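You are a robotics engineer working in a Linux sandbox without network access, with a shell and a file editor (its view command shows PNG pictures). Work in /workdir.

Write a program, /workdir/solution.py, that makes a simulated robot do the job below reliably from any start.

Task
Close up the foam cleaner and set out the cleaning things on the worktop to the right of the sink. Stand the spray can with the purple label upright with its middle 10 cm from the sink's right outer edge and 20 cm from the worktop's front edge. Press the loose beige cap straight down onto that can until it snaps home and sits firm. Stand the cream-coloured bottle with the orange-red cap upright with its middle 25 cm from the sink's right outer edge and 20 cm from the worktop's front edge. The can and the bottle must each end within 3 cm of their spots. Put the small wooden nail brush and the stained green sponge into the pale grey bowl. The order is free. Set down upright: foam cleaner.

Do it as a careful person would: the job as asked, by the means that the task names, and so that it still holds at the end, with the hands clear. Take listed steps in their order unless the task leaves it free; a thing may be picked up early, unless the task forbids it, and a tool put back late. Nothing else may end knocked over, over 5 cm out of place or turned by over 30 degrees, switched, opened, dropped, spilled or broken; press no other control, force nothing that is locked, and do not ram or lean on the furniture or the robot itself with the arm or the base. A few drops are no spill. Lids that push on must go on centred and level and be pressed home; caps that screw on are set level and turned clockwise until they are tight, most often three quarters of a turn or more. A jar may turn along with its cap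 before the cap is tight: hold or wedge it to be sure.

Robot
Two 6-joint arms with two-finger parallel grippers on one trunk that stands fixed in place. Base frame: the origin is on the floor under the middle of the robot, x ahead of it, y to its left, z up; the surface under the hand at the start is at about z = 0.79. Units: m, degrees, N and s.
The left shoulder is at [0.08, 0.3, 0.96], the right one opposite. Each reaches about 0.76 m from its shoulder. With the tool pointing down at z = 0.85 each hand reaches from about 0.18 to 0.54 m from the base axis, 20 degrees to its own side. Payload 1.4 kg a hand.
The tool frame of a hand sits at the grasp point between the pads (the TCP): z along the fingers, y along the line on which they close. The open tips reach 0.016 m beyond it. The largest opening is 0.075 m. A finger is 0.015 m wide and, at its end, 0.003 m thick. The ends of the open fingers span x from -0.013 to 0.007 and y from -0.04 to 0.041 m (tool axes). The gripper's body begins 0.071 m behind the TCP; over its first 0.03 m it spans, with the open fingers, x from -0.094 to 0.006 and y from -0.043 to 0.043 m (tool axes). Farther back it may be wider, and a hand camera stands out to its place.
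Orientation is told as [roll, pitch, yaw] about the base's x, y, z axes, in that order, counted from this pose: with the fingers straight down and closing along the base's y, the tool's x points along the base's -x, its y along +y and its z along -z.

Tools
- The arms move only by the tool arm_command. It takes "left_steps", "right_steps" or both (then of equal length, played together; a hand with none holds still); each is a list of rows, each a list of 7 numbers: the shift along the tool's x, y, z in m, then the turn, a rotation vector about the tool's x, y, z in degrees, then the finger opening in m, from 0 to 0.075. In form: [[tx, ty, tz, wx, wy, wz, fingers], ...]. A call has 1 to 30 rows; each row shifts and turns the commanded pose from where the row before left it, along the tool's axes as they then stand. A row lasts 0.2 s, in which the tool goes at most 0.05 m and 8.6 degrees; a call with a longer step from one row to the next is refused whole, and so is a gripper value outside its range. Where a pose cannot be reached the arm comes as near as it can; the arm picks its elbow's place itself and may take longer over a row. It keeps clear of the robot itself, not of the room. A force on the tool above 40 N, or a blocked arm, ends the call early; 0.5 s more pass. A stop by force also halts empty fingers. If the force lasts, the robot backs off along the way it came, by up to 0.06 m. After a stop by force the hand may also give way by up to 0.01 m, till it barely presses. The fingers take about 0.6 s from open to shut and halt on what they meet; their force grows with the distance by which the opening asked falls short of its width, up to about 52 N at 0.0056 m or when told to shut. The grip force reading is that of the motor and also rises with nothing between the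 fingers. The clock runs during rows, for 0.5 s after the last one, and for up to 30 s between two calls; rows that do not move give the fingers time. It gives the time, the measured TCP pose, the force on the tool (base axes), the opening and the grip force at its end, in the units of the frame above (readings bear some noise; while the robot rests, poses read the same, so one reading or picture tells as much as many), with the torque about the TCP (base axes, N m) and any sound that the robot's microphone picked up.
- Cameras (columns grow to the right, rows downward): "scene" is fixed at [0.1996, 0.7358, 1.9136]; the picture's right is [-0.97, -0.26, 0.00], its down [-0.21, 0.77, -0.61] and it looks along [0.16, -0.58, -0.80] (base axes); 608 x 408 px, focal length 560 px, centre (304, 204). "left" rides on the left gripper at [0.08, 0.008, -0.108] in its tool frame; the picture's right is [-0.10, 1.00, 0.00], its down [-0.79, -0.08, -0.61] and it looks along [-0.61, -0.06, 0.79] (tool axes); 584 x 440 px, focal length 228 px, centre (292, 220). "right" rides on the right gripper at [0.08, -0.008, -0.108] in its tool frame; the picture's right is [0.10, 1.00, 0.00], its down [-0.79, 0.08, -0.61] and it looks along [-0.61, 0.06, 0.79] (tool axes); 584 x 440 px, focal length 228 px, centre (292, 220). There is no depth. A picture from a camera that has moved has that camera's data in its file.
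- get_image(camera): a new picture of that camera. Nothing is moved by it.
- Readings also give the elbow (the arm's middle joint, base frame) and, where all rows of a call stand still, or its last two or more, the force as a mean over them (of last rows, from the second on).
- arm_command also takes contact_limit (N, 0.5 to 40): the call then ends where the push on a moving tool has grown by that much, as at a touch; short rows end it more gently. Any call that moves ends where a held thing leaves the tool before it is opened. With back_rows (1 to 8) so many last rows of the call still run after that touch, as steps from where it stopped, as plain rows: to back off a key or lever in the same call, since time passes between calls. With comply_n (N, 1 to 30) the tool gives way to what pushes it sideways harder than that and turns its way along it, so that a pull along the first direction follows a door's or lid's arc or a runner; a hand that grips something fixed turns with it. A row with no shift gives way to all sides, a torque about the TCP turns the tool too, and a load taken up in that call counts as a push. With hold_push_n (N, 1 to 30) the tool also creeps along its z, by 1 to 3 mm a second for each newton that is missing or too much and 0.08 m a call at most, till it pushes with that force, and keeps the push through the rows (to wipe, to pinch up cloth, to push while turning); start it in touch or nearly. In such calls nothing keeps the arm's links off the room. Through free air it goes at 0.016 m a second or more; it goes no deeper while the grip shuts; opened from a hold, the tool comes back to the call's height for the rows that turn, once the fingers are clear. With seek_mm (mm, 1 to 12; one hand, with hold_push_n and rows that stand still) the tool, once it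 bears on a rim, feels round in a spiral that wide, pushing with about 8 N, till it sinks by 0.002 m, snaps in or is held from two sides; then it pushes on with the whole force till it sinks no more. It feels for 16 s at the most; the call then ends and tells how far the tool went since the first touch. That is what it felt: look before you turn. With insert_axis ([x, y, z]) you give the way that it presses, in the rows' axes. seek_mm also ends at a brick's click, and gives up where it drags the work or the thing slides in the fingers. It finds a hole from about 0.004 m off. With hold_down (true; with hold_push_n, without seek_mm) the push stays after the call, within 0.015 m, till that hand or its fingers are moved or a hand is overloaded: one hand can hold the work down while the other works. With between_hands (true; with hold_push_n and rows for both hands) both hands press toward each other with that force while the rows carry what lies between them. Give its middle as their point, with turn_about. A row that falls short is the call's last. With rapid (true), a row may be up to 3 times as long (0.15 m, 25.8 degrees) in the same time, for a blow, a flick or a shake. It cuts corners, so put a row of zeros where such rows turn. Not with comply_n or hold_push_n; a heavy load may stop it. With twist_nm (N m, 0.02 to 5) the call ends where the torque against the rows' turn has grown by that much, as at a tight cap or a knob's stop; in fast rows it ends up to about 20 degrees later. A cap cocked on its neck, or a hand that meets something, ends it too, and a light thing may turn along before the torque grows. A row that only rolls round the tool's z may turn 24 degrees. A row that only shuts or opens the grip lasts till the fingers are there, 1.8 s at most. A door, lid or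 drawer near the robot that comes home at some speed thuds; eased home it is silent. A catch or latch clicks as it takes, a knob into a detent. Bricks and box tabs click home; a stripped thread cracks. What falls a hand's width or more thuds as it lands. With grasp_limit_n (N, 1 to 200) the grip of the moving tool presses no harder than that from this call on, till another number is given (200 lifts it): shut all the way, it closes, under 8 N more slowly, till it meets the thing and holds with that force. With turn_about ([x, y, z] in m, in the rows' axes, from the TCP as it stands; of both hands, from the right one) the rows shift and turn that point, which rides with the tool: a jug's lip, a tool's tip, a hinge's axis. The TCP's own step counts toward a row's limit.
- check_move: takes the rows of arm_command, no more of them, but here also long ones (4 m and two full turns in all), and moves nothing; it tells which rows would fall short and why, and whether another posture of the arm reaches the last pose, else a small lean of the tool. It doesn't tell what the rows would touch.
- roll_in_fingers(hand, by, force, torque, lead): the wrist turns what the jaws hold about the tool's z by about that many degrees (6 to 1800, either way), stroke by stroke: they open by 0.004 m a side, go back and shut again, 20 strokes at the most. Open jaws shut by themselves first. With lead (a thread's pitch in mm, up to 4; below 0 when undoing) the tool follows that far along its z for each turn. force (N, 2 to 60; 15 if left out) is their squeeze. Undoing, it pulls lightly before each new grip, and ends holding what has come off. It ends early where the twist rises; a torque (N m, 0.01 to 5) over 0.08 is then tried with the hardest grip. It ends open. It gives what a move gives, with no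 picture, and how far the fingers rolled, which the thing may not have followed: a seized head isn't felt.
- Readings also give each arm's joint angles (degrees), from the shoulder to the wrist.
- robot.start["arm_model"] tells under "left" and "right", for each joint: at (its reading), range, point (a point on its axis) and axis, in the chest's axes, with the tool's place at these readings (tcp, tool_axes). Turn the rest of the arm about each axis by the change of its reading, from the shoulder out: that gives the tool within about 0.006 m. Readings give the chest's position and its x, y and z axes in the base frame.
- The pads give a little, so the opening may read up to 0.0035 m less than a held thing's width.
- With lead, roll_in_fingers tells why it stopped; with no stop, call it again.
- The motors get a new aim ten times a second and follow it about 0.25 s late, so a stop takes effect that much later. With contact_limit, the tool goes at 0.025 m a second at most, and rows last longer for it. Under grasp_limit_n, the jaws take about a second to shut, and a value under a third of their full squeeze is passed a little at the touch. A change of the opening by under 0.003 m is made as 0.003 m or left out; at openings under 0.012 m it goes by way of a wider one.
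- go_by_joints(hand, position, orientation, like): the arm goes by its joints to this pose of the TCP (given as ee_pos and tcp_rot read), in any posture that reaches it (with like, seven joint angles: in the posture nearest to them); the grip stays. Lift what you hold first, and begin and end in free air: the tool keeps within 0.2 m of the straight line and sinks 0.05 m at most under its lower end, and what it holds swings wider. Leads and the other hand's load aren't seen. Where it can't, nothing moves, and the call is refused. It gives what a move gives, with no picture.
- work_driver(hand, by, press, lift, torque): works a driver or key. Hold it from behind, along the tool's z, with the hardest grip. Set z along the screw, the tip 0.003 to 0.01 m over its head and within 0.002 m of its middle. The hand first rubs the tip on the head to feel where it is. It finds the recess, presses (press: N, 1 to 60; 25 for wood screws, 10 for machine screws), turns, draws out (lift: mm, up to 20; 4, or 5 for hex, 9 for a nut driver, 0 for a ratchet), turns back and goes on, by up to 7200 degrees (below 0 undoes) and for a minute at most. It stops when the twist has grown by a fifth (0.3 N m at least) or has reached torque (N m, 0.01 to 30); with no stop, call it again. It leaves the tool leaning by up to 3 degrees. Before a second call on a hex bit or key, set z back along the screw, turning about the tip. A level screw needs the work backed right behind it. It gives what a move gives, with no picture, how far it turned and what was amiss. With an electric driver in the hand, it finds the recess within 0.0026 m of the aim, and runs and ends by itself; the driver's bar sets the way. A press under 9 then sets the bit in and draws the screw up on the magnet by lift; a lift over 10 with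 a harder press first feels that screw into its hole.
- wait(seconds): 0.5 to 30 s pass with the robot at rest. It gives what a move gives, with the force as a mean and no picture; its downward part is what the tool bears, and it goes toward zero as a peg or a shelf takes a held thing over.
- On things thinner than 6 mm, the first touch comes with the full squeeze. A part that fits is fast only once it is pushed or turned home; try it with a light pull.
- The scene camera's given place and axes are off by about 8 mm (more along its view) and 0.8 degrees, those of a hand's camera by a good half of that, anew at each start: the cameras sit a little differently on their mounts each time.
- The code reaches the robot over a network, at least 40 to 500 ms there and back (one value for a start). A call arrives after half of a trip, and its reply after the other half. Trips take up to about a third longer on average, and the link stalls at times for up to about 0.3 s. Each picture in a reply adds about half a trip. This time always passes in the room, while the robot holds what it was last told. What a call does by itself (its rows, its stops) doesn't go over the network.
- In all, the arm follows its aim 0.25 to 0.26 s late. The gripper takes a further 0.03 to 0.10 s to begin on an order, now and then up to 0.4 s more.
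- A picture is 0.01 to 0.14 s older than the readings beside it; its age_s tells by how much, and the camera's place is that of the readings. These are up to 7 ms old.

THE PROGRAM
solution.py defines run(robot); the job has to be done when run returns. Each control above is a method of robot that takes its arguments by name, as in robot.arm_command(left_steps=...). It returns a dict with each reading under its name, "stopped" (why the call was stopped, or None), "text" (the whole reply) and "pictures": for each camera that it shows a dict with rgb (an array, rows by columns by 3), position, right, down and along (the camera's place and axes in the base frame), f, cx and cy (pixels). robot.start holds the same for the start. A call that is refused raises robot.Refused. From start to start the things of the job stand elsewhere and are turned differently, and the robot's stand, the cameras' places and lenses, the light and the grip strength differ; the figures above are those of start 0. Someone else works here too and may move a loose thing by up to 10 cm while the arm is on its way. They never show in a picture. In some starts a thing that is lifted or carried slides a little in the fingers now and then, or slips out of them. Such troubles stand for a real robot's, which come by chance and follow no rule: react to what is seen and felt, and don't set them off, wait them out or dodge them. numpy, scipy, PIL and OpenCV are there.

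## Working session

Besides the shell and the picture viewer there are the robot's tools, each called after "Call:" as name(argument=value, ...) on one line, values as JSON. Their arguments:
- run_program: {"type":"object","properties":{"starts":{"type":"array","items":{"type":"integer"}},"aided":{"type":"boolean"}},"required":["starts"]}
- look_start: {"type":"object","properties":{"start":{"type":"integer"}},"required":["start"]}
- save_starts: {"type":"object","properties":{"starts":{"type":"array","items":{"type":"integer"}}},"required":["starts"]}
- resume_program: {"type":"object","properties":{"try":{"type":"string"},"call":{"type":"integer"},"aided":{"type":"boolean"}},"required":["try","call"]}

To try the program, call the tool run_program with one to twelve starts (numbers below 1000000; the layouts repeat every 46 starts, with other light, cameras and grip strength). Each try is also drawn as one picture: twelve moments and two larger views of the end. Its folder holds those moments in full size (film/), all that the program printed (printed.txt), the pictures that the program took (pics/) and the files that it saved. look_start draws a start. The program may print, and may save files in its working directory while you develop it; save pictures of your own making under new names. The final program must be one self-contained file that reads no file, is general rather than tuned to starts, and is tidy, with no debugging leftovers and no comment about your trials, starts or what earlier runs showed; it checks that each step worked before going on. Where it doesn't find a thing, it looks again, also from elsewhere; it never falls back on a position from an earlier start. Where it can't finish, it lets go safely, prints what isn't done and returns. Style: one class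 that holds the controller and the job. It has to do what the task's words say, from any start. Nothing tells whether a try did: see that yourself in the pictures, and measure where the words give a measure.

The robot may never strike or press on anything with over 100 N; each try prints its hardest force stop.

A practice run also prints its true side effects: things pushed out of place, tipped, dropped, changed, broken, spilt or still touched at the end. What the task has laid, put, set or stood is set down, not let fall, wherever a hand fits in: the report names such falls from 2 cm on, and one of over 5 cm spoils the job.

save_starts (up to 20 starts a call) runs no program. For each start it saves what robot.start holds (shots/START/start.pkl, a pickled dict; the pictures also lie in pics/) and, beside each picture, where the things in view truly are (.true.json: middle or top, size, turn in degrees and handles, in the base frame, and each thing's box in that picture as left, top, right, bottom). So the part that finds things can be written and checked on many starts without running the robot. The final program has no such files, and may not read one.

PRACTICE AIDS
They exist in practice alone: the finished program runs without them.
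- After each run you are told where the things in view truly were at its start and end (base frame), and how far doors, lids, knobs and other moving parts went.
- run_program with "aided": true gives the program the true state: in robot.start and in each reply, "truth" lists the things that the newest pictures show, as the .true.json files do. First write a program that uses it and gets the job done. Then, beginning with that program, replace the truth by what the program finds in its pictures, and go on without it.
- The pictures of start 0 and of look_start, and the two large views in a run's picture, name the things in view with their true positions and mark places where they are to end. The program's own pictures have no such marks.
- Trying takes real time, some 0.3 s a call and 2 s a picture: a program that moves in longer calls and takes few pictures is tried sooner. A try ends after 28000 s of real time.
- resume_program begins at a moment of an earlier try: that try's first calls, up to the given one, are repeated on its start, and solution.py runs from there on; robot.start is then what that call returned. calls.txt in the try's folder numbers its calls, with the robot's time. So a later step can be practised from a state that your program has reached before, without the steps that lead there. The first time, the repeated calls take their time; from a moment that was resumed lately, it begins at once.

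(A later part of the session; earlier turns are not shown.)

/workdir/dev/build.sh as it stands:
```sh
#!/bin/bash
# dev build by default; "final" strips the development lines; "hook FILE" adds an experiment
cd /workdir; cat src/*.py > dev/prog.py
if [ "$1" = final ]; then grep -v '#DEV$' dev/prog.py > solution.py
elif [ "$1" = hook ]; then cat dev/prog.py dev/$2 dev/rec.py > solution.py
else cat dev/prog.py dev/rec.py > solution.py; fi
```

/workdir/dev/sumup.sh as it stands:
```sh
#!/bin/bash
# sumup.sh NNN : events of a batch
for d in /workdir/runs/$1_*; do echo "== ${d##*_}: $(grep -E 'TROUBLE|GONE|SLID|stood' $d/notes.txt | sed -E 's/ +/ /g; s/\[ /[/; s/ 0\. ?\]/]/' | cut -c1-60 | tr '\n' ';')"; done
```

View /tmp/m.png

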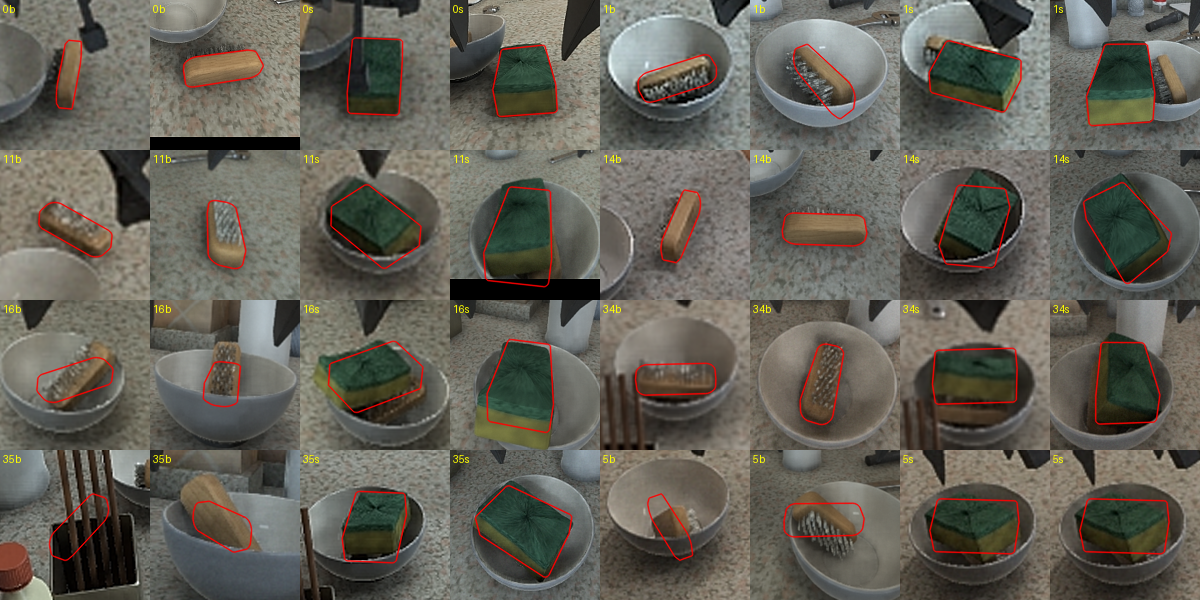

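```bash
cd /workdir; bash dev/build.sh; rm -rf dev/src_v3; cp -r src dev/src_v3
```

```text
(no output)
```

Call:
run_program(starts=[75,76,77,78,79,80,81,82,83,84,85,95])

```text
start 75: the program ran to its end; ended at 395 s after 167 calls; force stops 0; side effects: none; picture: runs/019_start75/film.png
truly, at the start (base frame, m): foam cleaner can middle [0.591, 0.106, 0.865], turned -80.0 degrees; sink-side worktop top [0.39, -0.01, 0.79], turned -90.0 degrees; cream cleaner bottle middle [0.687, 0.089, 0.911], turned -98.0 degrees; nail brush middle [0.335, -0.245, 0.807], turned -25.0 degrees; cleaning bowl middle [0.465, -0.437, 0.824], turned 106.0 degrees; old scouring sponge middle [0.3, -0.1, 0.808]; used sediment cartridge middle [0.414, 0.257, 0.727], turned -90.0 degrees; used granular carbon cartridge middle [0.438, 0.345, 0.726], turned -90.0 degrees; used carbon block cartridge middle [0.477, 0.285, 0.725], turned -80.0 degrees; used sediment cartridge middle [0.406, 0.4, 0.729], turned -89.0 degrees; foam can cap middle [0.3, 0.07, 0.813], turned -90.0 degrees; foam can button middle [0.591, 0.106, 0.951], slid to -0.0 (shut 0.0, open 0.003); dish cloth middle [0.548, 0.511, 0.745], its own corners [[0.49, 0.548, 0.755], [0.603, 0.545, 0.754], [0.604, 0.5, 0.657], [0.492, 0.492, 0.657]], 25% lying open; top drawer middle [0.439, -0.472, 0.627], slid to 0.0 (shut 0.0, open 0.4); pre-filter housing middle [0.72, -0.31, 0.928], turned -90.0 degrees; drinking tap lever middle [0.701, 0.193, 0.829], turned to 90.0 degrees (shut 0.0, open 90.0)
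truly, at the end (base frame, m): cream cleaner bottle middle [0.423, -0.089, 0.911], turned -97.0 degrees; nail brush middle [0.462, -0.446, 0.826], turned -18.0 degrees; cleaning bowl middle [0.465, -0.437, 0.824], turned 106.0 degrees; old scouring sponge middle [0.47, -0.422, 0.855]; used sediment cartridge middle [0.406, 0.4, 0.729], turned -89.0 degrees; used granular carbon cartridge middle [0.438, 0.345, 0.726], turned -90.0 degrees; bottle brush middle [0.35, -0.9, 0.822], turned -90.0 degrees; dish cloth middle [0.548, 0.511, 0.745], its own corners [[0.49, 0.548, 0.755], [0.603, 0.545, 0.754], [0.604, 0.5, 0.657], [0.492, 0.492, 0.657]], 25% lying open
truly, parts that move: foam can button slides from 0 (shut) to 3 (open) mm: -0 at the start, -0 to -0 on the way, -0 at the end; top drawer slides from 0 (shut) to 400 (open) mm: 0 at the start, 0 to 0 on the way, 0 at the end; drinking tap lever turns from 0 (shut) to 90 (open) degrees: 90 at the start, 90 to 90 on the way, 90 at the end; tank cupboard door turns from 0 (shut) to 110 (open) degrees: 0 at the start, 0 to 0 on the way, 0 at the end; mixer lever turns from 0 (shut) to 28 (open) degrees: 0 at the start, 0 to 0 on the way, 0 at the end

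start 76: the program ran to its end; ended at 428 s after 223 calls; force stops 0; side effects: none; picture: runs/019_start76/film.png
truly, at the start (base frame, m): foam cleaner can middle [0.658, -0.037, 0.865], turned 1.0 degrees; sink-side worktop top [0.44, -0.16, 0.79], turned -90.0 degrees; cream cleaner bottle middle [0.737, -0.061, 0.911], turned -98.0 degrees; nail brush middle [0.331, -0.386, 0.807], turned -141.0 degrees; cleaning bowl middle [0.543, -0.427, 0.824], turned 61.0 degrees; old scouring sponge middle [0.35, -0.25, 0.808]; used sediment cartridge middle [0.456, 0.25, 0.729], turned -89.0 degrees; used granular carbon cartridge middle [0.488, 0.195, 0.726], turned -90.0 degrees; foam can cap middle [0.35, -0.08, 0.813], turned -90.0 degrees; dish cloth middle [0.598, 0.361, 0.745], its own corners [[0.54, 0.398, 0.755], [0.653, 0.395, 0.754], [0.654, 0.35, 0.657], [0.542, 0.342, 0.657]], 25% lying open; used sediment cartridge middle [0.464, 0.107, 0.727], turned -90.0 degrees; used carbon block cartridge middle [0.527, 0.135, 0.725], turned -80.0 degrees; chopstick middle [0.65, -0.175, 0.905], turned -90.0 degrees; chopstick middle [0.664, -0.176, 0.905], turned -90.0 degrees; chopstick middle [0.678, -0.177, 0.904], turned -90.0 degrees; chopstick holder middle [0.674, -0.149, 0.865], turned -94.0 degrees
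truly, at the end (base frame, m): foam cleaner can middle [0.468, -0.088, 0.865], turned -36.0 degrees; sink-side worktop top [0.44, -0.16, 0.79], turned -90.0 degrees; cream cleaner bottle middle [0.47, -0.241, 0.911], turned -113.0 degrees; nail brush middle [0.549, -0.436, 0.825], turned -150.0 degrees; cleaning bowl middle [0.543, -0.427, 0.824], turned 61.0 degrees; old scouring sponge middle [0.536, -0.415, 0.857]; cream cleaner bottle cap middle [0.47, -0.241, 1.026], turned -113.0 degrees
truly, parts that move: foam can button slides from 0 (shut) to 3 (open) mm: -0 at the start, -0 to -0 on the way, -0 at the end; mixer spout turns from 0 (shut) to 80 (open) degrees: 0 at the start, 0 to 0 on the way, 0 at the end; top drawer slides from 0 (shut) to 400 (open) mm: 0 at the start, 0 to 0 on the way, 0 at the end; tank cupboard door turns from 0 (shut) to 110 (open) degrees: 0 at the start, 0 to 0 on the way, 0 at the end; drinking tap lever turns from 0 (shut) to 90 (open) degrees: 90 at the start, 90 to 90 on the way, 90 at the end
A try to put the brush into the bowl has failed: stopped in row 9 (right hand): the held thing left the tool.
A try to stand the bottle on its spot has failed: stopped in row 10 (right hand): the held thing left the tool.

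start 77: the program ran to its end; ended at 341 s after 166 calls; force stops 0; side effects: none; picture: runs/019_start77/film.png
truly, at the start (base frame, m): foam cleaner can middle [0.579, 0.009, 0.865], turned 89.0 degrees; sink-side worktop top [0.44, -0.06, 0.79], turned -90.0 degrees; cream cleaner bottle middle [0.737, 0.039, 0.911], turned -98.0 degrees; nail brush middle [0.417, -0.351, 0.807], turned 92.0 degrees; cleaning bowl middle [0.605, -0.356, 0.824], turned 102.0 degrees; old scouring sponge middle [0.35, -0.15, 0.808]; used sediment cartridge middle [0.456, 0.35, 0.729], turned -89.0 degrees; used granular carbon cartridge middle [0.488, 0.295, 0.726], turned -90.0 degrees; used sediment cartridge middle [0.464, 0.207, 0.727], turned -90.0 degrees; used carbon block cartridge middle [0.527, 0.235, 0.725], turned -80.0 degrees; foam can cap middle [0.35, 0.02, 0.813], turned -90.0 degrees; dish cloth middle [0.598, 0.461, 0.745], its own corners [[0.54, 0.498, 0.755], [0.653, 0.495, 0.754], [0.654, 0.45, 0.657], [0.542, 0.442, 0.657]], 25% lying open; chopstick middle [0.65, -0.075, 0.905], turned -90.0 degrees; chopstick middle [0.664, -0.076, 0.905], turned -90.0 degrees; foam can button middle [0.579, 0.009, 0.951], slid to -0.0 (shut 0.0, open 0.003); used filter membrane middle [0.587, 0.425, 0.622], turned -90.0 degrees
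truly, at the end (base frame, m): foam cleaner can middle [0.469, 0.008, 0.865], turned 99.0 degrees; cream cleaner bottle middle [0.462, -0.138, 0.911], turned -96.0 degrees; nail brush middle [0.6, -0.361, 0.826], turned 154.0 degrees; cleaning bowl middle [0.604, -0.357, 0.824], turned 104.0 degrees; old scouring sponge middle [0.611, -0.344, 0.857]
truly, parts that move: foam can button slides from 0 (shut) to 3 (open) mm: -0 at the start, -0 to -0 on the way, -0 at the end; top drawer slides from 0 (shut) to 400 (open) mm: 0 at the start, 0 to 0 on the way, 0 at the end; drinking tap lever turns from 0 (shut) to 90 (open) degrees: 90 at the start, 90 to 90 on the way, 90 at the end

start 78: the program ran to its end; ended at 327 s after 176 calls; force stops 0; side effects: none; picture: runs/019_start78/film.png
truly, at the start (base frame, m): foam cleaner can middle [0.518, -0.052, 0.865], turned -150.0 degrees; sink-side worktop top [0.39, -0.16, 0.79], turned -90.0 degrees; cream cleaner bottle middle [0.687, -0.061, 0.911], turned -98.0 degrees; nail brush middle [0.341, -0.465, 0.807], turned -34.0 degrees; cleaning bowl middle [0.558, -0.465, 0.824], turned -164.0 degrees; old scouring sponge middle [0.3, -0.25, 0.808]; used sediment cartridge middle [0.406, 0.25, 0.729], turned -89.0 degrees; used granular carbon cartridge middle [0.438, 0.195, 0.726], turned -90.0 degrees; dish cloth middle [0.548, 0.361, 0.745], its own corners [[0.49, 0.398, 0.755], [0.603, 0.395, 0.754], [0.604, 0.35, 0.657], [0.492, 0.342, 0.657]], 25% lying open; chopstick middle [0.6, -0.175, 0.905], turned -90.0 degrees; chopstick middle [0.614, -0.176, 0.905], turned -90.0 degrees; used carbon block cartridge middle [0.477, 0.135, 0.725], turned -80.0 degrees; foam can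 cap middle [0.3, -0.08, 0.813], turned -90.0 degrees; used sediment cartridge middle [0.414, 0.107, 0.727], turned -90.0 degrees; chopstick middle [0.628, -0.177, 0.904], turned -90.0 degrees; chopstick middle [0.641, -0.177, 0.904], turned -90.0 degrees
truly, at the end (base frame, m): foam cleaner can middle [0.419, -0.091, 0.865], turned -146.0 degrees; cream cleaner bottle middle [0.428, -0.244, 0.911], turned -107.0 degrees; nail brush middle [0.552, -0.473, 0.826], turned -27.0 degrees; cleaning bowl middle [0.558, -0.465, 0.824], turned -164.0 degrees; old scouring sponge middle [0.565, -0.452, 0.858]; cream cleaner bottle cap middle [0.428, -0.244, 1.026], turned -107.0 degrees
truly, parts that move: foam can button slides from 0 (shut) to 3 (open) mm: -0 at the start, -0 to -0 on the way, -0 at the end; mixer spout turns from 0 (shut) to 80 (open) degrees: 0 at the start, 0 to 0 on the way, 0 at the end; mixer lever turns from 0 (shut) to 28 (open) degrees: 0 at the start, 0 to 0 on the way, 0 at the end; top drawer slides from 0 (shut) to 400 (open) mm: 0 at the start, 0 to 0 on the way, 0 at the end; tank cupboard door turns from 0 (shut) to 110 (open) degrees: 0 at the start, 0 to 0 on the way, 0 at the end; drinking tap lever turns from 0 (shut) to 90 (open) degrees: 90 at the start, 90 to 90 on the way, 90 at the end

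start 79: the program ran to its end; ended at 332 s after 169 calls; force stops 0; side effects: none; picture: runs/019_start79/film.png
truly, at the start (base frame, m): foam cleaner can middle [0.569, 0.123, 0.865], turned -58.0 degrees; sink-side worktop top [0.44, 0.04, 0.79], turned -90.0 degrees; cream cleaner bottle middle [0.737, 0.139, 0.911], turned -98.0 degrees; nail brush middle [0.317, -0.206, 0.807], turned -53.0 degrees; cleaning bowl middle [0.493, -0.289, 0.824], turned 158.0 degrees; old scouring sponge middle [0.35, -0.05, 0.808]; used sediment cartridge middle [0.464, 0.307, 0.727], turned -90.0 degrees; foam can cap middle [0.35, 0.12, 0.813], turned -90.0 degrees; used granular carbon cartridge middle [0.488, 0.395, 0.726], turned -90.0 degrees; used carbon block cartridge middle [0.527, 0.335, 0.725], turned -80.0 degrees; used sediment cartridge middle [0.456, 0.45, 0.729], turned -89.0 degrees; foam can button middle [0.569, 0.123, 0.951], slid to -0.0 (shut 0.0, open 0.003); top drawer middle [0.489, -0.422, 0.627], slid to 0.0 (shut 0.0, open 0.4); dish cloth middle [0.598, 0.561, 0.745], its own corners [[0.54, 0.598, 0.755], [0.653, 0.595, 0.754], [0.654, 0.55, 0.657], [0.542, 0.542, 0.657]], 25% lying open; adjustable spanner middle [0.68, -0.48, 0.798], turned -78.0 degrees; drinking tap lever middle [0.751, 0.243, 0.829], turned to 90.0 degrees (shut 0.0, open 90.0)
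truly, at the end (base frame, m): foam cleaner can middle [0.467, 0.112, 0.865], turned -58.0 degrees; sink-side worktop top [0.44, 0.04, 0.79], turned -90.0 degrees; cream cleaner bottle middle [0.468, -0.033, 0.911], turned -101.0 degrees; nail brush middle [0.487, -0.293, 0.826], turned -50.0 degrees; cleaning bowl middle [0.493, -0.289, 0.824], turned 158.0 degrees; old scouring sponge middle [0.504, -0.279, 0.857]; bottle brush middle [0.4, -0.85, 0.822], turned -90.0 degrees; used granular carbon cartridge middle [0.488, 0.395, 0.726], turned -90.0 degrees; used sediment cartridge middle [0.464, 0.307, 0.727], turned -90.0 degrees
truly, parts that move: foam can button slides from 0 (shut) to 3 (open) mm: -0 at the start, -0 to -0 on the way, -0 at the end; top drawer slides from 0 (shut) to 400 (open) mm: 0 at the start, 0 to 0 on the way, 0 at the end; drinking tap lever turns from 0 (shut) to 90 (open) degrees: 90 at the start, 90 to 90 on the way, 90 at the end; mixer lever turns from 0 (shut) to 28 (open) degrees: 0 at the start, 0 to 0 on the way, 0 at the end

start 80: the program ran to its end; ended at 322 s after 171 calls; force stops 0; side effects: none; picture: runs/019_start80/film.png
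truly, at the start (base frame, m): foam cleaner can middle [0.517, -0.137, 0.865], turned 100.0 degrees; sink-side worktop top [0.39, -0.16, 0.79], turned -90.0 degrees; cream cleaner bottle middle [0.687, -0.061, 0.911], turned -98.0 degrees; nail brush middle [0.348, -0.44, 0.807], turned -143.0 degrees; cleaning bowl middle [0.563, -0.389, 0.824], turned 10.0 degrees; old scouring sponge middle [0.3, -0.25, 0.808]; used sediment cartridge middle [0.406, 0.25, 0.729], turned -89.0 degrees; used granular carbon cartridge middle [0.438, 0.195, 0.726], turned -90.0 degrees; foam can button middle [0.517, -0.137, 0.951], slid to -0.0 (shut 0.0, open 0.003); dish cloth middle [0.548, 0.361, 0.745], its own corners [[0.49, 0.398, 0.755], [0.603, 0.395, 0.754], [0.604, 0.35, 0.657], [0.492, 0.342, 0.657]], 25% lying open; chopstick middle [0.6, -0.175, 0.905], turned -90.0 degrees; foam can cap middle [0.3, -0.08, 0.813], turned -90.0 degrees; used carbon block cartridge middle [0.477, 0.135, 0.725], turned -80.0 degrees; chopstick middle [0.614, -0.176, 0.905], turned -90.0 degrees; used sediment cartridge middle [0.414, 0.107, 0.727], turned -90.0 degrees; chopstick middle [0.628, -0.177, 0.904], turned -90.0 degrees
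truly, at the end (base frame, m): foam cleaner can middle [0.422, -0.086, 0.865], turned 98.0 degrees; sink-side worktop top [0.39, -0.16, 0.79], turned -90.0 degrees; cream cleaner bottle middle [0.428, -0.237, 0.911], turned -107.0 degrees; nail brush middle [0.563, -0.394, 0.826], turned 169.0 degrees; cleaning bowl middle [0.563, -0.389, 0.824], turned 10.0 degrees; old scouring sponge middle [0.565, -0.374, 0.857]; cream cleaner bottle cap middle [0.428, -0.237, 1.026], turned -107.0 degrees
truly, parts that move: foam can button slides from 0 (shut) to 3 (open) mm: -0 at the start, -0 to -0 on the way, -0 at the end; mixer spout turns from 0 (shut) to 80 (open) degrees: 0 at the start, 0 to 0 on the way, 0 at the end; mixer lever turns from 0 (shut) to 28 (open) degrees: 0 at the start, 0 to 0 on the way, 0 at the end; tank cupboard door turns from 0 (shut) to 110 (open) degrees: 0 at the start, 0 to 0 on the way, 0 at the end; drinking tap lever turns from 0 (shut) to 90 (open) degrees: 90 at the start, 90 to 90 on the way, 90 at the end

start 81: the program ran to its end; ended at 334 s after 162 calls; force stops 0; side effects: none; picture: runs/019_start81/film.png
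truly, at the start (base frame, m): foam cleaner can middle [0.601, 0.114, 0.865], turned -112.0 degrees; sink-side worktop top [0.39, -0.01, 0.79], turned -90.0 degrees; cream cleaner bottle middle [0.687, 0.089, 0.911], turned -98.0 degrees; nail brush middle [0.314, -0.221, 0.807], turned -53.0 degrees; cleaning bowl middle [0.526, -0.241, 0.824], turned 85.0 degrees; old scouring sponge middle [0.3, -0.1, 0.808]; used sediment cartridge middle [0.414, 0.257, 0.727], turned -90.0 degrees; used granular carbon cartridge middle [0.438, 0.345, 0.726], turned -90.0 degrees; used carbon block cartridge middle [0.477, 0.285, 0.725], turned -80.0 degrees; used sediment cartridge middle [0.406, 0.4, 0.729], turned -89.0 degrees; foam can cap middle [0.3, 0.07, 0.813], turned -90.0 degrees; foam can button middle [0.601, 0.114, 0.951], slid to -0.0 (shut 0.0, open 0.003); dish cloth middle [0.548, 0.511, 0.745], its own corners [[0.49, 0.548, 0.755], [0.603, 0.545, 0.754], [0.604, 0.5, 0.657], [0.492, 0.492, 0.657]], 25% lying open; pre-filter housing middle [0.72, -0.31, 0.928], turned -90.0 degrees; chopstick middle [0.6, -0.025, 0.905], turned -90.0 degrees; chopstick middle [0.614, -0.026, 0.905], turned -90.0 degrees
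truly, at the end (base frame, m): foam cleaner can middle [0.422, 0.06, 0.865], turned -149.0 degrees; cream cleaner bottle middle [0.423, -0.092, 0.911], turned -106.0 degrees; nail brush middle [0.521, -0.244, 0.826], turned -49.0 degrees; cleaning bowl middle [0.526, -0.241, 0.824], turned 85.0 degrees; old scouring sponge middle [0.537, -0.232, 0.857]; bottle brush middle [0.35, -0.9, 0.822], turned -90.0 degrees
truly, parts that move: foam can button slides from 0 (shut) to 3 (open) mm: -0 at the start, -0 to -0 on the way, -0 at the end; mixer lever turns from 0 (shut) to 28 (open) degrees: 0 at the start, 0 to 0 on the way, 0 at the end; top drawer slides from 0 (shut) to 400 (open) mm: 0 at the start, 0 to 0 on the way, 0 at the end; drinking tap lever turns from 0 (shut) to 90 (open) degrees: 90 at the start, 90 to 90 on the way, 90 at the end; tank cupboard door turns from 0 (shut) to 110 (open) degrees: 0 at the start, 0 to 0 on the way, 0 at the end

start 82: the program ran to its end; ended at 337 s after 167 calls; force stops 0; side effects: none; picture: runs/019_start82/film.png
truly, at the start (base frame, m): foam cleaner can middle [0.566, -0.101, 0.865], turned -156.0 degrees; sink-side worktop top [0.44, -0.16, 0.79], turned -90.0 degrees; cream cleaner bottle middle [0.737, -0.061, 0.911], turned -98.0 degrees; nail brush middle [0.309, -0.49, 0.807], turned -50.0 degrees; cleaning bowl middle [0.559, -0.404, 0.824], turned 41.0 degrees; old scouring sponge middle [0.35, -0.25, 0.808]; used sediment cartridge middle [0.456, 0.25, 0.729], turned -89.0 degrees; used granular carbon cartridge middle [0.488, 0.195, 0.726], turned -90.0 degrees; foam can cap middle [0.35, -0.08, 0.813], turned -90.0 degrees; dish cloth middle [0.598, 0.361, 0.745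], its own corners [[0.54, 0.398, 0.755], [0.653, 0.395, 0.754], [0.654, 0.35, 0.657], [0.542, 0.342, 0.657]], 25% lying open; used sediment cartridge middle [0.464, 0.107, 0.727], turned -90.0 degrees; used carbon block cartridge middle [0.527, 0.135, 0.725], turned -80.0 degrees; foam can button middle [0.566, -0.101, 0.951], slid to -0.0 (shut 0.0, open 0.003); chopstick middle [0.65, -0.175, 0.905], turned -90.0 degrees; chopstick middle [0.664, -0.176, 0.905], turned -90.0 degrees; chopstick middle [0.678, -0.177, 0.904], turned -90.0 degrees
truly, at the end (base frame, m): foam cleaner can middle [0.47, -0.094, 0.865], turned -142.0 degrees; sink-side worktop top [0.44, -0.16, 0.79], turned -90.0 degrees; cream cleaner bottle middle [0.478, -0.241, 0.911], turned -96.0 degrees; nail brush middle [0.555, -0.407, 0.826], turned -47.0 degrees; cleaning bowl middle [0.559, -0.404, 0.824], turned 41.0 degrees; old scouring sponge middle [0.57, -0.394, 0.858]; cream cleaner bottle cap middle [0.478, -0.241, 1.026], turned -96.0 degrees
truly, parts that move: foam can button slides from 0 (shut) to 3 (open) mm: -0 at the start, -0 to -0 on the way, -0 at the end; mixer lever turns from 0 (shut) to 28 (open) degrees: 0 at the start, 0 to 0 on the way, 0 at the end; mixer spout turns from 0 (shut) to 80 (open) degrees: 0 at the start, 0 to 0 on the way, 0 at the end; top drawer slides from 0 (shut) to 400 (open) mm: 0 at the start, 0 to 0 on the way, 0 at the end; middle drawer slides from 0 (shut) to 400 (open) mm: 0 at the start, 0 to 0 on the way, 0 at the end; drinking tap lever turns from 0 (shut) to 90 (open) degrees: 90 at the start, 90 to 90 on the way, 90 at the end

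start 83: the program ran to its end; ended at 334 s after 168 calls; force stops 0; side effects: none; picture: runs/019_start83/film.png
truly, at the start (base frame, m): foam cleaner can middle [0.595, 0.024, 0.865], turned -99.0 degrees; sink-side worktop top [0.44, -0.11, 0.79], turned -90.0 degrees; cream cleaner bottle middle [0.737, -0.011, 0.911], turned -98.0 degrees; nail brush middle [0.324, -0.419, 0.807], turned -61.0 degrees; cleaning bowl middle [0.495, -0.472, 0.824], turned 144.0 degrees; old scouring sponge middle [0.35, -0.2, 0.808]; used sediment cartridge middle [0.456, 0.3, 0.729], turned -89.0 degrees; used granular carbon cartridge middle [0.488, 0.245, 0.726], turned -90.0 degrees; used sediment cartridge middle [0.464, 0.157, 0.727], turned -90.0 degrees; used carbon block cartridge middle [0.527, 0.185, 0.725], turned -80.0 degrees; foam can cap middle [0.35, -0.03, 0.813], turned -90.0 degrees; chopstick middle [0.65, -0.125, 0.905], turned -90.0 degrees; chopstick middle [0.664, -0.126, 0.905], turned -90.0 degrees; chopstick middle [0.678, -0.127, 0.904], turned -90.0 degrees; used filter membrane middle [0.587, 0.375, 0.622], turned -90.0 degrees; chopstick middle [0.691, -0.127, 0.904], turned -90.0 degrees
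truly, at the end (base frame, m): foam cleaner can middle [0.47, -0.041, 0.865], turned -98.0 degrees; cream cleaner bottle middle [0.474, -0.201, 0.911], turned -105.0 degrees; nail brush middle [0.491, -0.472, 0.825], turned -67.0 degrees; cleaning bowl middle [0.495, -0.472, 0.824], turned 144.0 degrees; old scouring sponge middle [0.509, -0.466, 0.858]; cream cleaner bottle cap middle [0.474, -0.201, 1.026], turned -105.0 degrees; used sediment cartridge middle [0.456, 0.3, 0.729], turned -89.0 degrees
truly, parts that move: foam can button slides from 0 (shut) to 3 (open) mm: -0 at the start, -0 to -0 on the way, -0 at the end; top drawer slides from 0 (shut) to 400 (open) mm: 0 at the start, 0 to 0 on the way, 0 at the end; tank cupboard door turns from 0 (shut) to 110 (open) degrees: 0 at the start, 0 to 0 on the way, 0 at the end; drinking tap lever turns from 0 (shut) to 90 (open) degrees: 90 at the start, 90 to 90 on the way, 90 at the end

start 84: the program did not end by itself; ended at 254 s after 149 calls; force stops 0; side effects: cream cleaner/cap is still touched; picture: runs/019_start84/film.png
truly, at the start (base frame, m): foam cleaner can middle [0.593, -0.028, 0.865], turned -12.0 degrees; sink-side worktop top [0.44, -0.16, 0.79], turned -90.0 degrees; cream cleaner bottle middle [0.737, -0.061, 0.911], turned -98.0 degrees; nail brush middle [0.384, -0.409, 0.807], turned 31.0 degrees; cleaning bowl middle [0.628, -0.39, 0.824], turned 93.0 degrees; old scouring sponge middle [0.35, -0.25, 0.808]; used sediment cartridge middle [0.456, 0.25, 0.729], turned -89.0 degrees; used granular carbon cartridge middle [0.488, 0.195, 0.726], turned -90.0 degrees; foam can cap middle [0.35, -0.08, 0.813], turned -90.0 degrees; dish cloth middle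 [0.598, 0.361, 0.745], its own corners [[0.54, 0.398, 0.755], [0.653, 0.395, 0.754], [0.654, 0.35, 0.657], [0.542, 0.342, 0.657]], 25% lying open; used sediment cartridge middle [0.464, 0.107, 0.727], turned -90.0 degrees; used carbon block cartridge middle [0.527, 0.135, 0.725], turned -80.0 degrees; chopstick middle [0.65, -0.175, 0.905], turned -90.0 degrees; chopstick middle [0.664, -0.176, 0.905], turned -90.0 degrees; chopstick middle [0.678, -0.177, 0.904], turned -90.0 degrees; chopstick holder middle [0.674, -0.149, 0.865], turned -94.0 degrees
truly, at the end (base frame, m): foam cleaner can middle [0.466, -0.089, 0.865], turned -11.0 degrees; cream cleaner bottle middle [0.733, -0.062, 0.915], turned -97.0 degrees; cleaning bowl middle [0.627, -0.392, 0.824], turned 98.0 degrees; old scouring sponge middle [0.631, -0.379, 0.857]; cream cleaner bottle cap middle [0.736, -0.061, 1.03], turned -97.0 degrees; dish soap bottle cap middle [0.793, -0.034, 1.036], turned -96.0 degrees; dish soap bottle middle [0.793, -0.034, 0.916], turned -96.0 degrees; chopstick middle [0.691, -0.177, 0.904], turned -90.0 degrees; chopstick middle [0.678, -0.177, 0.904], turned -90.0 degrees; chopstick middle [0.664, -0.176, 0.905], turned -90.0 degrees; chopstick middle [0.65, -0.175, 0.905], turned -90.0 degrees; chopstick holder middle [0.674, -0.149, 0.865], turned -94.0 degrees; drinking tap lever middle [0.751, 0.043, 0.829], turned to 90.0 degrees (shut 0.0, open 90.0); foam can button middle [0.466, -0.089, 0.951], slid to -0.0 (shut 0.0, open 0.003); foam can cap middle [0.466, -0.089, 0.944], turned -91.0 degrees; mixer lever middle [0.716, 0.312, 0.876], turned to 0.0 degrees (shut 0.0, open 28.0)
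truly, parts that move: foam can button slides from 0 (shut) to 3 (open) mm: -0 at the start, -0 to -0 on the way, -0 at the end; mixer spout turns from 0 (shut) to 80 (open) degrees: 0 at the start, 0 to 0 on the way, 0 at the end; top drawer slides from 0 (shut) to 400 (open) mm: 0 at the start, 0 to 0 on the way, 0 at the end; drinking tap lever turns from 0 (shut) to 90 (open) degrees: 90 at the start, 90 to 90 on the way, 90 at the end; mixer lever turns from 0 (shut) to 28 (open) degrees: 0 at the start, 0 to 0 on the way, 0 at the end

start 85: the program ran to its end; ended at 362 s after 156 calls; force stops 0; side effects: none; picture: runs/019_start85/film.png
truly, at the start (base frame, m): foam cleaner can middle [0.564, -0.088, 0.865], turned -104.0 degrees; sink-side worktop top [0.44, -0.21, 0.79], turned -90.0 degrees; cream cleaner bottle middle [0.737, -0.111, 0.911], turned -98.0 degrees; nail brush middle [0.313, -0.436, 0.807], turned 18.0 degrees; cleaning bowl middle [0.583, -0.461, 0.824], turned -6.0 degrees; old scouring sponge middle [0.35, -0.3, 0.808]; foam can cap middle [0.35, -0.13, 0.813], turned -90.0 degrees; used sediment cartridge middle [0.456, 0.2, 0.729], turned -89.0 degrees; used granular carbon cartridge middle [0.488, 0.145, 0.726], turned -90.0 degrees; dish cloth middle [0.598, 0.311, 0.745], its own corners [[0.54, 0.348, 0.755], [0.653, 0.345, 0.754], [0.654, 0.3, 0.657], [0.542, 0.292, 0.657]], 25% lying open; chopstick middle [0.65, -0.225, 0.905], turned -90.0 degrees; chopstick middle [0.664, -0.226, 0.905], turned -90.0 degrees; foam can button middle [0.564, -0.088, 0.951], slid to -0.0 (shut 0.0, open 0.003); chopstick middle [0.678, -0.227, 0.904], turned -90.0 degrees; chopstick holder middle [0.674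, -0.199, 0.865], turned -94.0 degrees; used sediment cartridge middle [0.464, 0.057, 0.727], turned -90.0 degrees
truly, at the end (base frame, m): foam cleaner can middle [0.469, -0.14, 0.865], turned -103.0 degrees; cream cleaner bottle middle [0.467, -0.293, 0.911], turned -96.0 degrees; nail brush middle [0.583, -0.47, 0.826], turned 0.0 degrees; cleaning bowl middle [0.583, -0.461, 0.824], turned -6.0 degrees; old scouring sponge middle [0.583, -0.447, 0.856]; cream cleaner bottle cap middle [0.467, -0.293, 1.026], turned -96.0 degrees
truly, parts that move: foam can button slides from 0 (shut) to 3 (open) mm: -0 at the start, -0 to -0 on the way, -0 at the end; mixer spout turns from 0 (shut) to 80 (open) degrees: 0 at the start, 0 to 0 on the way, 0 at the end; mixer lever turns from 0 (shut) to 28 (open) degrees: 0 at the start, 0 to 0 on the way, 0 at the end; top drawer slides from 0 (shut) to 400 (open) mm: 0 at the start, 0 to 0 on the way, 0 at the end; tank cupboard door turns from 0 (shut) to 110 (open) degrees: 0 at the start, 0 to 0 on the way, 0 at the end; drinking tap lever turns from 0 (shut) to 90 (open) degrees: 90 at the start, 90 to 90 on the way, 90 at the end

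start 95: the program ran to its end; ended at 687 s after 348 calls; force stops 0; side effects: none; picture: runs/019_start95/film.png
truly, at the start (base frame, m): foam cleaner can middle [0.774, -0.174, 0.865], turned 126.0 degrees; sink-side worktop top [0.44, -0.16, 0.79], turned -90.0 degrees; cream cleaner bottle middle [0.737, -0.061, 0.911], turned -98.0 degrees; nail brush middle [0.371, -0.38, 0.807], turned 37.0 degrees; cleaning bowl middle [0.603, -0.442, 0.824], turned -111.0 degrees; old scouring sponge middle [0.35, -0.25, 0.808]; used sediment cartridge middle [0.456, 0.25, 0.729], turned -89.0 degrees; used granular carbon cartridge middle [0.488, 0.195, 0.726], turned -90.0 degrees; foam can cap middle [0.35, -0.08, 0.813], turned -90.0 degrees; dish cloth middle [0.598, 0.361, 0.745], its own corners [[0.54, 0.398, 0.755], [0.653, 0.395, 0.754], [0.654, 0.35, 0.657], [0.542, 0.342, 0.657]], 25% lying open; used sediment cartridge middle [0.464, 0.107, 0.727], turned -90.0 degrees; used carbon block cartridge middle [0.527, 0.135, 0.725], turned -80.0 degrees; chopstick middle [0.65, -0.175, 0.905], turned -90.0 degrees; chopstick middle [0.664, -0.176, 0.905], turned -90.0 degrees; chopstick middle [0.678, -0.177, 0.904], turned -90.0 degrees; chopstick holder middle [0.674, -0.149, 0.865], turned -94.0 degrees
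truly, at the end (base frame, m): foam cleaner can middle [0.774, -0.174, 0.865], turned 126.0 degrees; sink-side worktop top [0.44, -0.16, 0.79], turned -90.0 degrees; cream cleaner bottle middle [0.467, -0.24, 0.911], turned -95.0 degrees; nail brush middle [0.599, -0.45, 0.826], turned -17.0 degrees; cleaning bowl middle [0.603, -0.442, 0.824], turned -110.0 degrees; old scouring sponge middle [0.607, -0.428, 0.861]; cream cleaner bottle cap middle [0.467, -0.24, 1.026], turned -95.0 degrees
truly, parts that move: mixer lever turns from 0 (shut) to 28 (open) degrees: 0 at the start, 0 to 0 on the way, 0 at the end; mixer spout turns from 0 (shut) to 80 (open) degrees: 0 at the start, 0 to 0 on the way, 0 at the end; foam can button slides from 0 (shut) to 3 (open) mm: -0 at the start, -0 to -0 on the way, -0 at the end; drinking tap lever turns from 0 (shut) to 90 (open) degrees: 90 at the start, 90 to 90 on the way, 90 at the end; top drawer slides from 0 (shut) to 400 (open) mm: 0 at the start, 0 to 0 on the way, 0 at the end; tank cupboard door turns from 0 (shut) to 110 (open) degrees: 0 at the start, 0 to 0 on the way, 0 at the end
A try to stand the can on its spot has failed: the can was not found.
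A try to stand the can on its spot has failed: the can was not found.
A try to stand the can on its spot has failed: the can was not found.
A try to stand the can on its spot has failed: the can was not found.
A try to stand the can on its spot has failed: the can was not found.
A try to stand the can on its spot has failed: the can was not found.
A try to press the cap onto the can has failed: the can was not found.
A try to press the cap onto the can has failed: the can was not found.
A try to press the cap onto the can has failed: the can was not found.
A try to press the cap onto the can has failed: the can was not found.
A try to press the cap onto the can has failed: there is no clear way for the arm.
A try to press the cap onto the can has failed: there is no clear way for the arm.
A try to stand the bottle on its spot has failed: stopped in row 8 (right hand): the held thing left the tool.
Not done: stand the can on its spot.
Not done: press the cap onto the can.
```

```bash
cd /workdir; ls -la runs/019_start84; cat runs/019_start84/printed.txt; tail -5 runs/019_start84/calls.txt | cut -c1-300; ls -d runs/*start53; for d in runs/*start53; do ls -la $d; tail -3 $d/calls.txt | cut -c1-300; cat $d/printed.txt; done; ls -la --time-style=full-iso runs/019_*/film.png
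```

```text
total 1812
drwxr-xr-x  4 agent agent    4096 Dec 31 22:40 .
drwxr-xr-x 84 agent agent    4096 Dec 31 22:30 ..
-rw-r--r--  1 agent agent    3325 Jan  1  1970 calls.txt
drwxr-xr-x  2 agent agent    4096 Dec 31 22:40 film
-rw-r--r--  1 agent agent 1743192 Jan  1  1970 film.png
drwxr-xr-x  2 agent agent    4096 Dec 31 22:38 pics
-rw-r--r--  1 agent agent       0 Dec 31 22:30 printed.txt
-rw-r--r--  1 agent agent   90048 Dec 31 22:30 solution.py
145 249.5 s arm_command
146 250.4 s arm_command
147 252.0 s arm_command
148 254.1 s arm_command
149 254.2 s get_image
runs/012_start53
runs/015_start53
total 1868
drwxr-xr-x  4 agent agent    4096 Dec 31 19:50 .
drwxr-xr-x 84 agent agent    4096 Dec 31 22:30 ..
-rw-r--r--  1 agent agent    3653 Jan  1  1970 calls.txt
drwxr-xr-x  2 agent agent    4096 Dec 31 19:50 film
-rw-r--r--  1 agent agent 1814150 Jan  1  1970 film.png
drwxr-xr-x  2 agent agent    4096 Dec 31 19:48 pics
-rw-r--r--  1 agent agent       0 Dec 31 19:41 printed.txt
-rw-r--r--  1 agent agent   74742 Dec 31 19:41 solution.py
161 269.1 s arm_command
162 270.0 s arm_command
163 270.1 s get_image
total 73024
drwxr-xr-x  4 agent agent     4096 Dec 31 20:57 .
drwxr-xr-x 84 agent agent     4096 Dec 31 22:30 ..
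-rw-r--r--  1 agent agent     4147 Jan  1  1970 calls.txt
drwxr-xr-x  2 agent agent     4096 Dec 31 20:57 film
-rw-r--r--  1 agent agent  1776306 Jan  1  1970 film.png
-rw-r--r--  1 agent agent   315787 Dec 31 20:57 log.pkl
-rw-r--r--  1 agent agent     9871 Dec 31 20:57 notes.txt
drwxr-xr-x  2 agent agent     4096 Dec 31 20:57 pics
-rw-r--r--  1 agent agent        0 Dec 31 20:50 printed.txt
-rw-r--r--  1 agent agent    83204 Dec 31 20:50 solution.py
-rw-r--r--  1 agent agent 72554533 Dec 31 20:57 views.pkl
182 312.3 s arm_command
183 312.4 s get_image
184 318.0 s arm_command
-rw-r--r-- 1 agent agent 1759962 1970-01-01 00:00:00.000000000 +0000 runs/019_start75/film.png
-rw-r--r-- 1 agent agent 1837502 1970-01-01 00:00:00.000000000 +0000 runs/019_start76/film.png
-rw-r--r-- 1 agent agent 1822470 1970-01-01 00:00:00.000000000 +0000 runs/019_start77/film.png
-rw-r--r-- 1 agent agent 1760983 1970-01-01 00:00:00.000000000 +0000 runs/019_start78/film.png
-rw-r--r-- 1 agent agent 1728520 1970-01-01 00:00:00.000000000 +0000 runs/019_start79/film.png
-rw-r--r-- 1 agent agent 1829113 1970-01-01 00:00:00.000000000 +0000 runs/019_start80/film.png
-rw-r--r-- 1 agent agent 1813925 1970-01-01 00:00:00.000000000 +0000 runs/019_start81/film.png
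-rw-r--r-- 1 agent agent 1822953 1970-01-01 00:00:00.000000000 +0000 runs/019_start82/film.png
-rw-r--r-- 1 agent agent 1825356 1970-01-01 00:00:00.000000000 +0000 runs/019_start83/film.png
-rw-r--r-- 1 agent agent 1743192 1970-01-01 00:00:00.000000000 +0000 runs/019_start84/film.png
-rw-r--r-- 1 agent agent 1850547 1970-01-01 00:00:00.000000000 +0000 runs/019_start85/film.png
-rw-r--r-- 1 agent agent 1776329 1970-01-01 00:00:00.000000000 +0000 runs/019_start95/film.png
```

```bash
cd /workdir; grep -E "search can|TROUBLE" runs/019_start95/notes.txt | cut -c1-110 | head -40; bash dev/sumup.sh 019; free -m; nproc
```

```text
21|10 search can [ 772. -177.  790.] -170.06 0.00 0.11 0.25 0.25 0.72
25|12 search can [ 776. -178.  790.] -138.99 0.00 0.11 0.34 0.86 1.20
27|13 search can [ 790. -166.  790.] -138.99 0.00 0.11 0.24 0.40 0.76
29|14 search can [ 790. -166.  790.] -138.99 0.00 0.11 0.24 0.40 0.75
31|15 search can [ 790.5 -165.   790. ] -139.31 0.00 0.11 0.25 0.79 0.94
33|16 search can [ 773. -177.  790.] -135.89 0.00 0.11 0.22 0.58 0.79
92|33 search can [ 778.4 -175.6  790. ] -143.89 0.00 0.11 0.35 0.84 1.21
94|34 search can [ 786.  -168.4  790. ] -143.89 0.00 0.11 0.25 0.41 0.80
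96|35 search can [ 786.8 -168.2  790. ] -143.73 0.00 0.11 0.24 0.40 0.76
98|36 search can [ 776.2 -177.2  790. ] -139.96 0.00 0.11 0.26 0.83 0.98
100|37 search can [ 776. -178.  790.] -140.95 0.00 0.11 0.25 0.75 0.93
100|37 TROUBLE the can was not found
104|40 search can [ 776. -177.  790.] -139.86 0.00 0.11 0.35 0.83 1.21
106|41 search can [ 788. -167.  790.] -139.86 0.00 0.11 0.24 0.40 0.77
108|42 search can [ 788. -167.  790.] -139.64 0.00 0.11 0.23 0.40 0.75
110|43 search can [ 776. -177.  790.] -138.84 0.00 0.11 0.27 0.80 0.99
112|44 search can [ 776. -178.  790.] -141.51 0.00 0.11 0.26 0.73 0.93
112|44 TROUBLE the can was not found
116|47 search can [ 779. -175.  790.] -144.34 0.00 0.11 0.34 0.83 1.19
118|48 search can [ 787.2 -168.2  790. ] -146.46 0.00 0.11 0.25 0.40 0.78
120|49 search can [ 786. -169.  790.] -145.19 0.00 0.11 0.24 0.40 0.76
122|50 search can [ 777.2 -177.4  790. ] -141.38 0.00 0.11 0.25 0.80 0.95
124|51 search can [ 776. -178.  790.] -143.79 0.00 0.11 0.25 0.74 0.93
124|51 TROUBLE the can was not found
128|54 search can [ 779. -175.  790.] -145.11 0.00 0.11 0.35 0.83 1.20
130|55 search can [ 786. -169.  790.] -152.35 0.00 0.11 0.25 0.40 0.80
132|56 search can [ 786. -169.  790.] -152.35 0.00 0.11 0.24 0.40 0.77
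134|57 search can [ 775. -178.  790.] -139.30 0.00 0.11 0.27 0.82 0.99
136|58 search can [ 777. -178.  790.] -143.31 0.00 0.11 0.25 0.74 0.91
136|58 TROUBLE the can was not found
140|61 search can [ 778. -176.  790.] -143.93 0.00 0.11 0.35 0.84 1.20
142|62 search can [ 786. -169.  790.] -143.49 0.00 0.11 0.25 0.40 0.78
144|63 search can [ 787. -169.  790.] -140.22 0.00 0.11 0.23 0.39 0.74
146|64 search can [ 776.2 -177.2  790. ] -138.68 0.00 0.11 0.26 0.81 0.98
148|65 search can [ 777. -178.  790.] -141.27 0.00 0.11 0.25 0.77 0.94
148|65 TROUBLE the can was not found
152|68 search can [ 779. -175.  790.] -144.64 0.00 0.11 0.35 0.80 1.18
154|69 search can [ 787. -168.  790.] -153.47 0.00 0.11 0.26 0.40 0.80
156|70 search can [ 785.9 -169.5  790. ] -139.37 0.00 0.11 0.24 0.39 0.76
158|71 search can [ 777. -177.  790.] -139.06 0.00 0.11 0.26 0.79 0.97
== start75: 96|31 stood can [1.2 -3.];159|47 stood bottle [-5.8 5.7];
== start76: 37|15 TROUBLE stopped in row 9 (right hand): the held thing ;136|43 stood can [2.2 -0.2];188|57 TROUBLE stopped in row 10 (right hand): the held thin;216|66 stood bottle [-6.4 -3.8];
== start77: 96|31 stood can [1.7 -0.9];108|36 SLID;114|38 SLID;158|47 stood bottle [-7.7 1.2];
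== start78: 97|31 stood can [-2.5 1.6];113|36 SLID;169|47 stood bottle [-2.9 -5.3];
== start79: 103|31 stood can [0.1 1.];117|37 SLID;120|38 SLID;161|47 stood bottle [-5.4 6.6];
== start80: 98|31 stood can [0.8 0.4];164|47 stood bottle [0.8 0.4];
== start81: 96|31 stood can [1.6 -1.5];154|47 stood bottle [-10.8 4.];
== start82: 22|11 GONE brush 0.09 0.00 0.79;99|34 stood can [1.4 -2.3];160|50 stood bottle [6.7 -0.2];
== start83: 101|34 stood can [1. 3.4];117|41 SLID;160|50 stood bottle [1.5 -5.7];
== start84: 
== start85: 93|31 stood can [1.3 1.7];149|47 stood bottle [-5.8 -1.6];
== start95: 100|37 TROUBLE the can was not found;112|44 TROUBLE the can was not found;124|51 TROUBLE the can was not found;136|58 TROUBLE the can was not found;148|65 TROUBLE the can was not found;160|72 TROUBLE the can was not found;172|79 TROUBLE the can was not found;184|86 TROUBLE the can was not found;196|93 TROUBLE the can was not found;208|100 TROUBLE the can was not found;237|111 SLID;237|111 TROUBLE there is no clear way for the arm;248|114 GONE can 0.27 0.02 0.80;270|123 TROUBLE there is no clear way for the arm;281|126 GONE can 0.27 0.01 0.81;316|138 TROUBLE stopped in row 8 (right hand): the held thin;343|147 stood bottle [-0.2 1.8];
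               total        used        free      shared  buff/cache   available
Mem:            3984         296        3772          13          78        3687
Swap:              0           0           0
2grep: /workdir/runs/019_start84/notes.txt: No such file or directory
```

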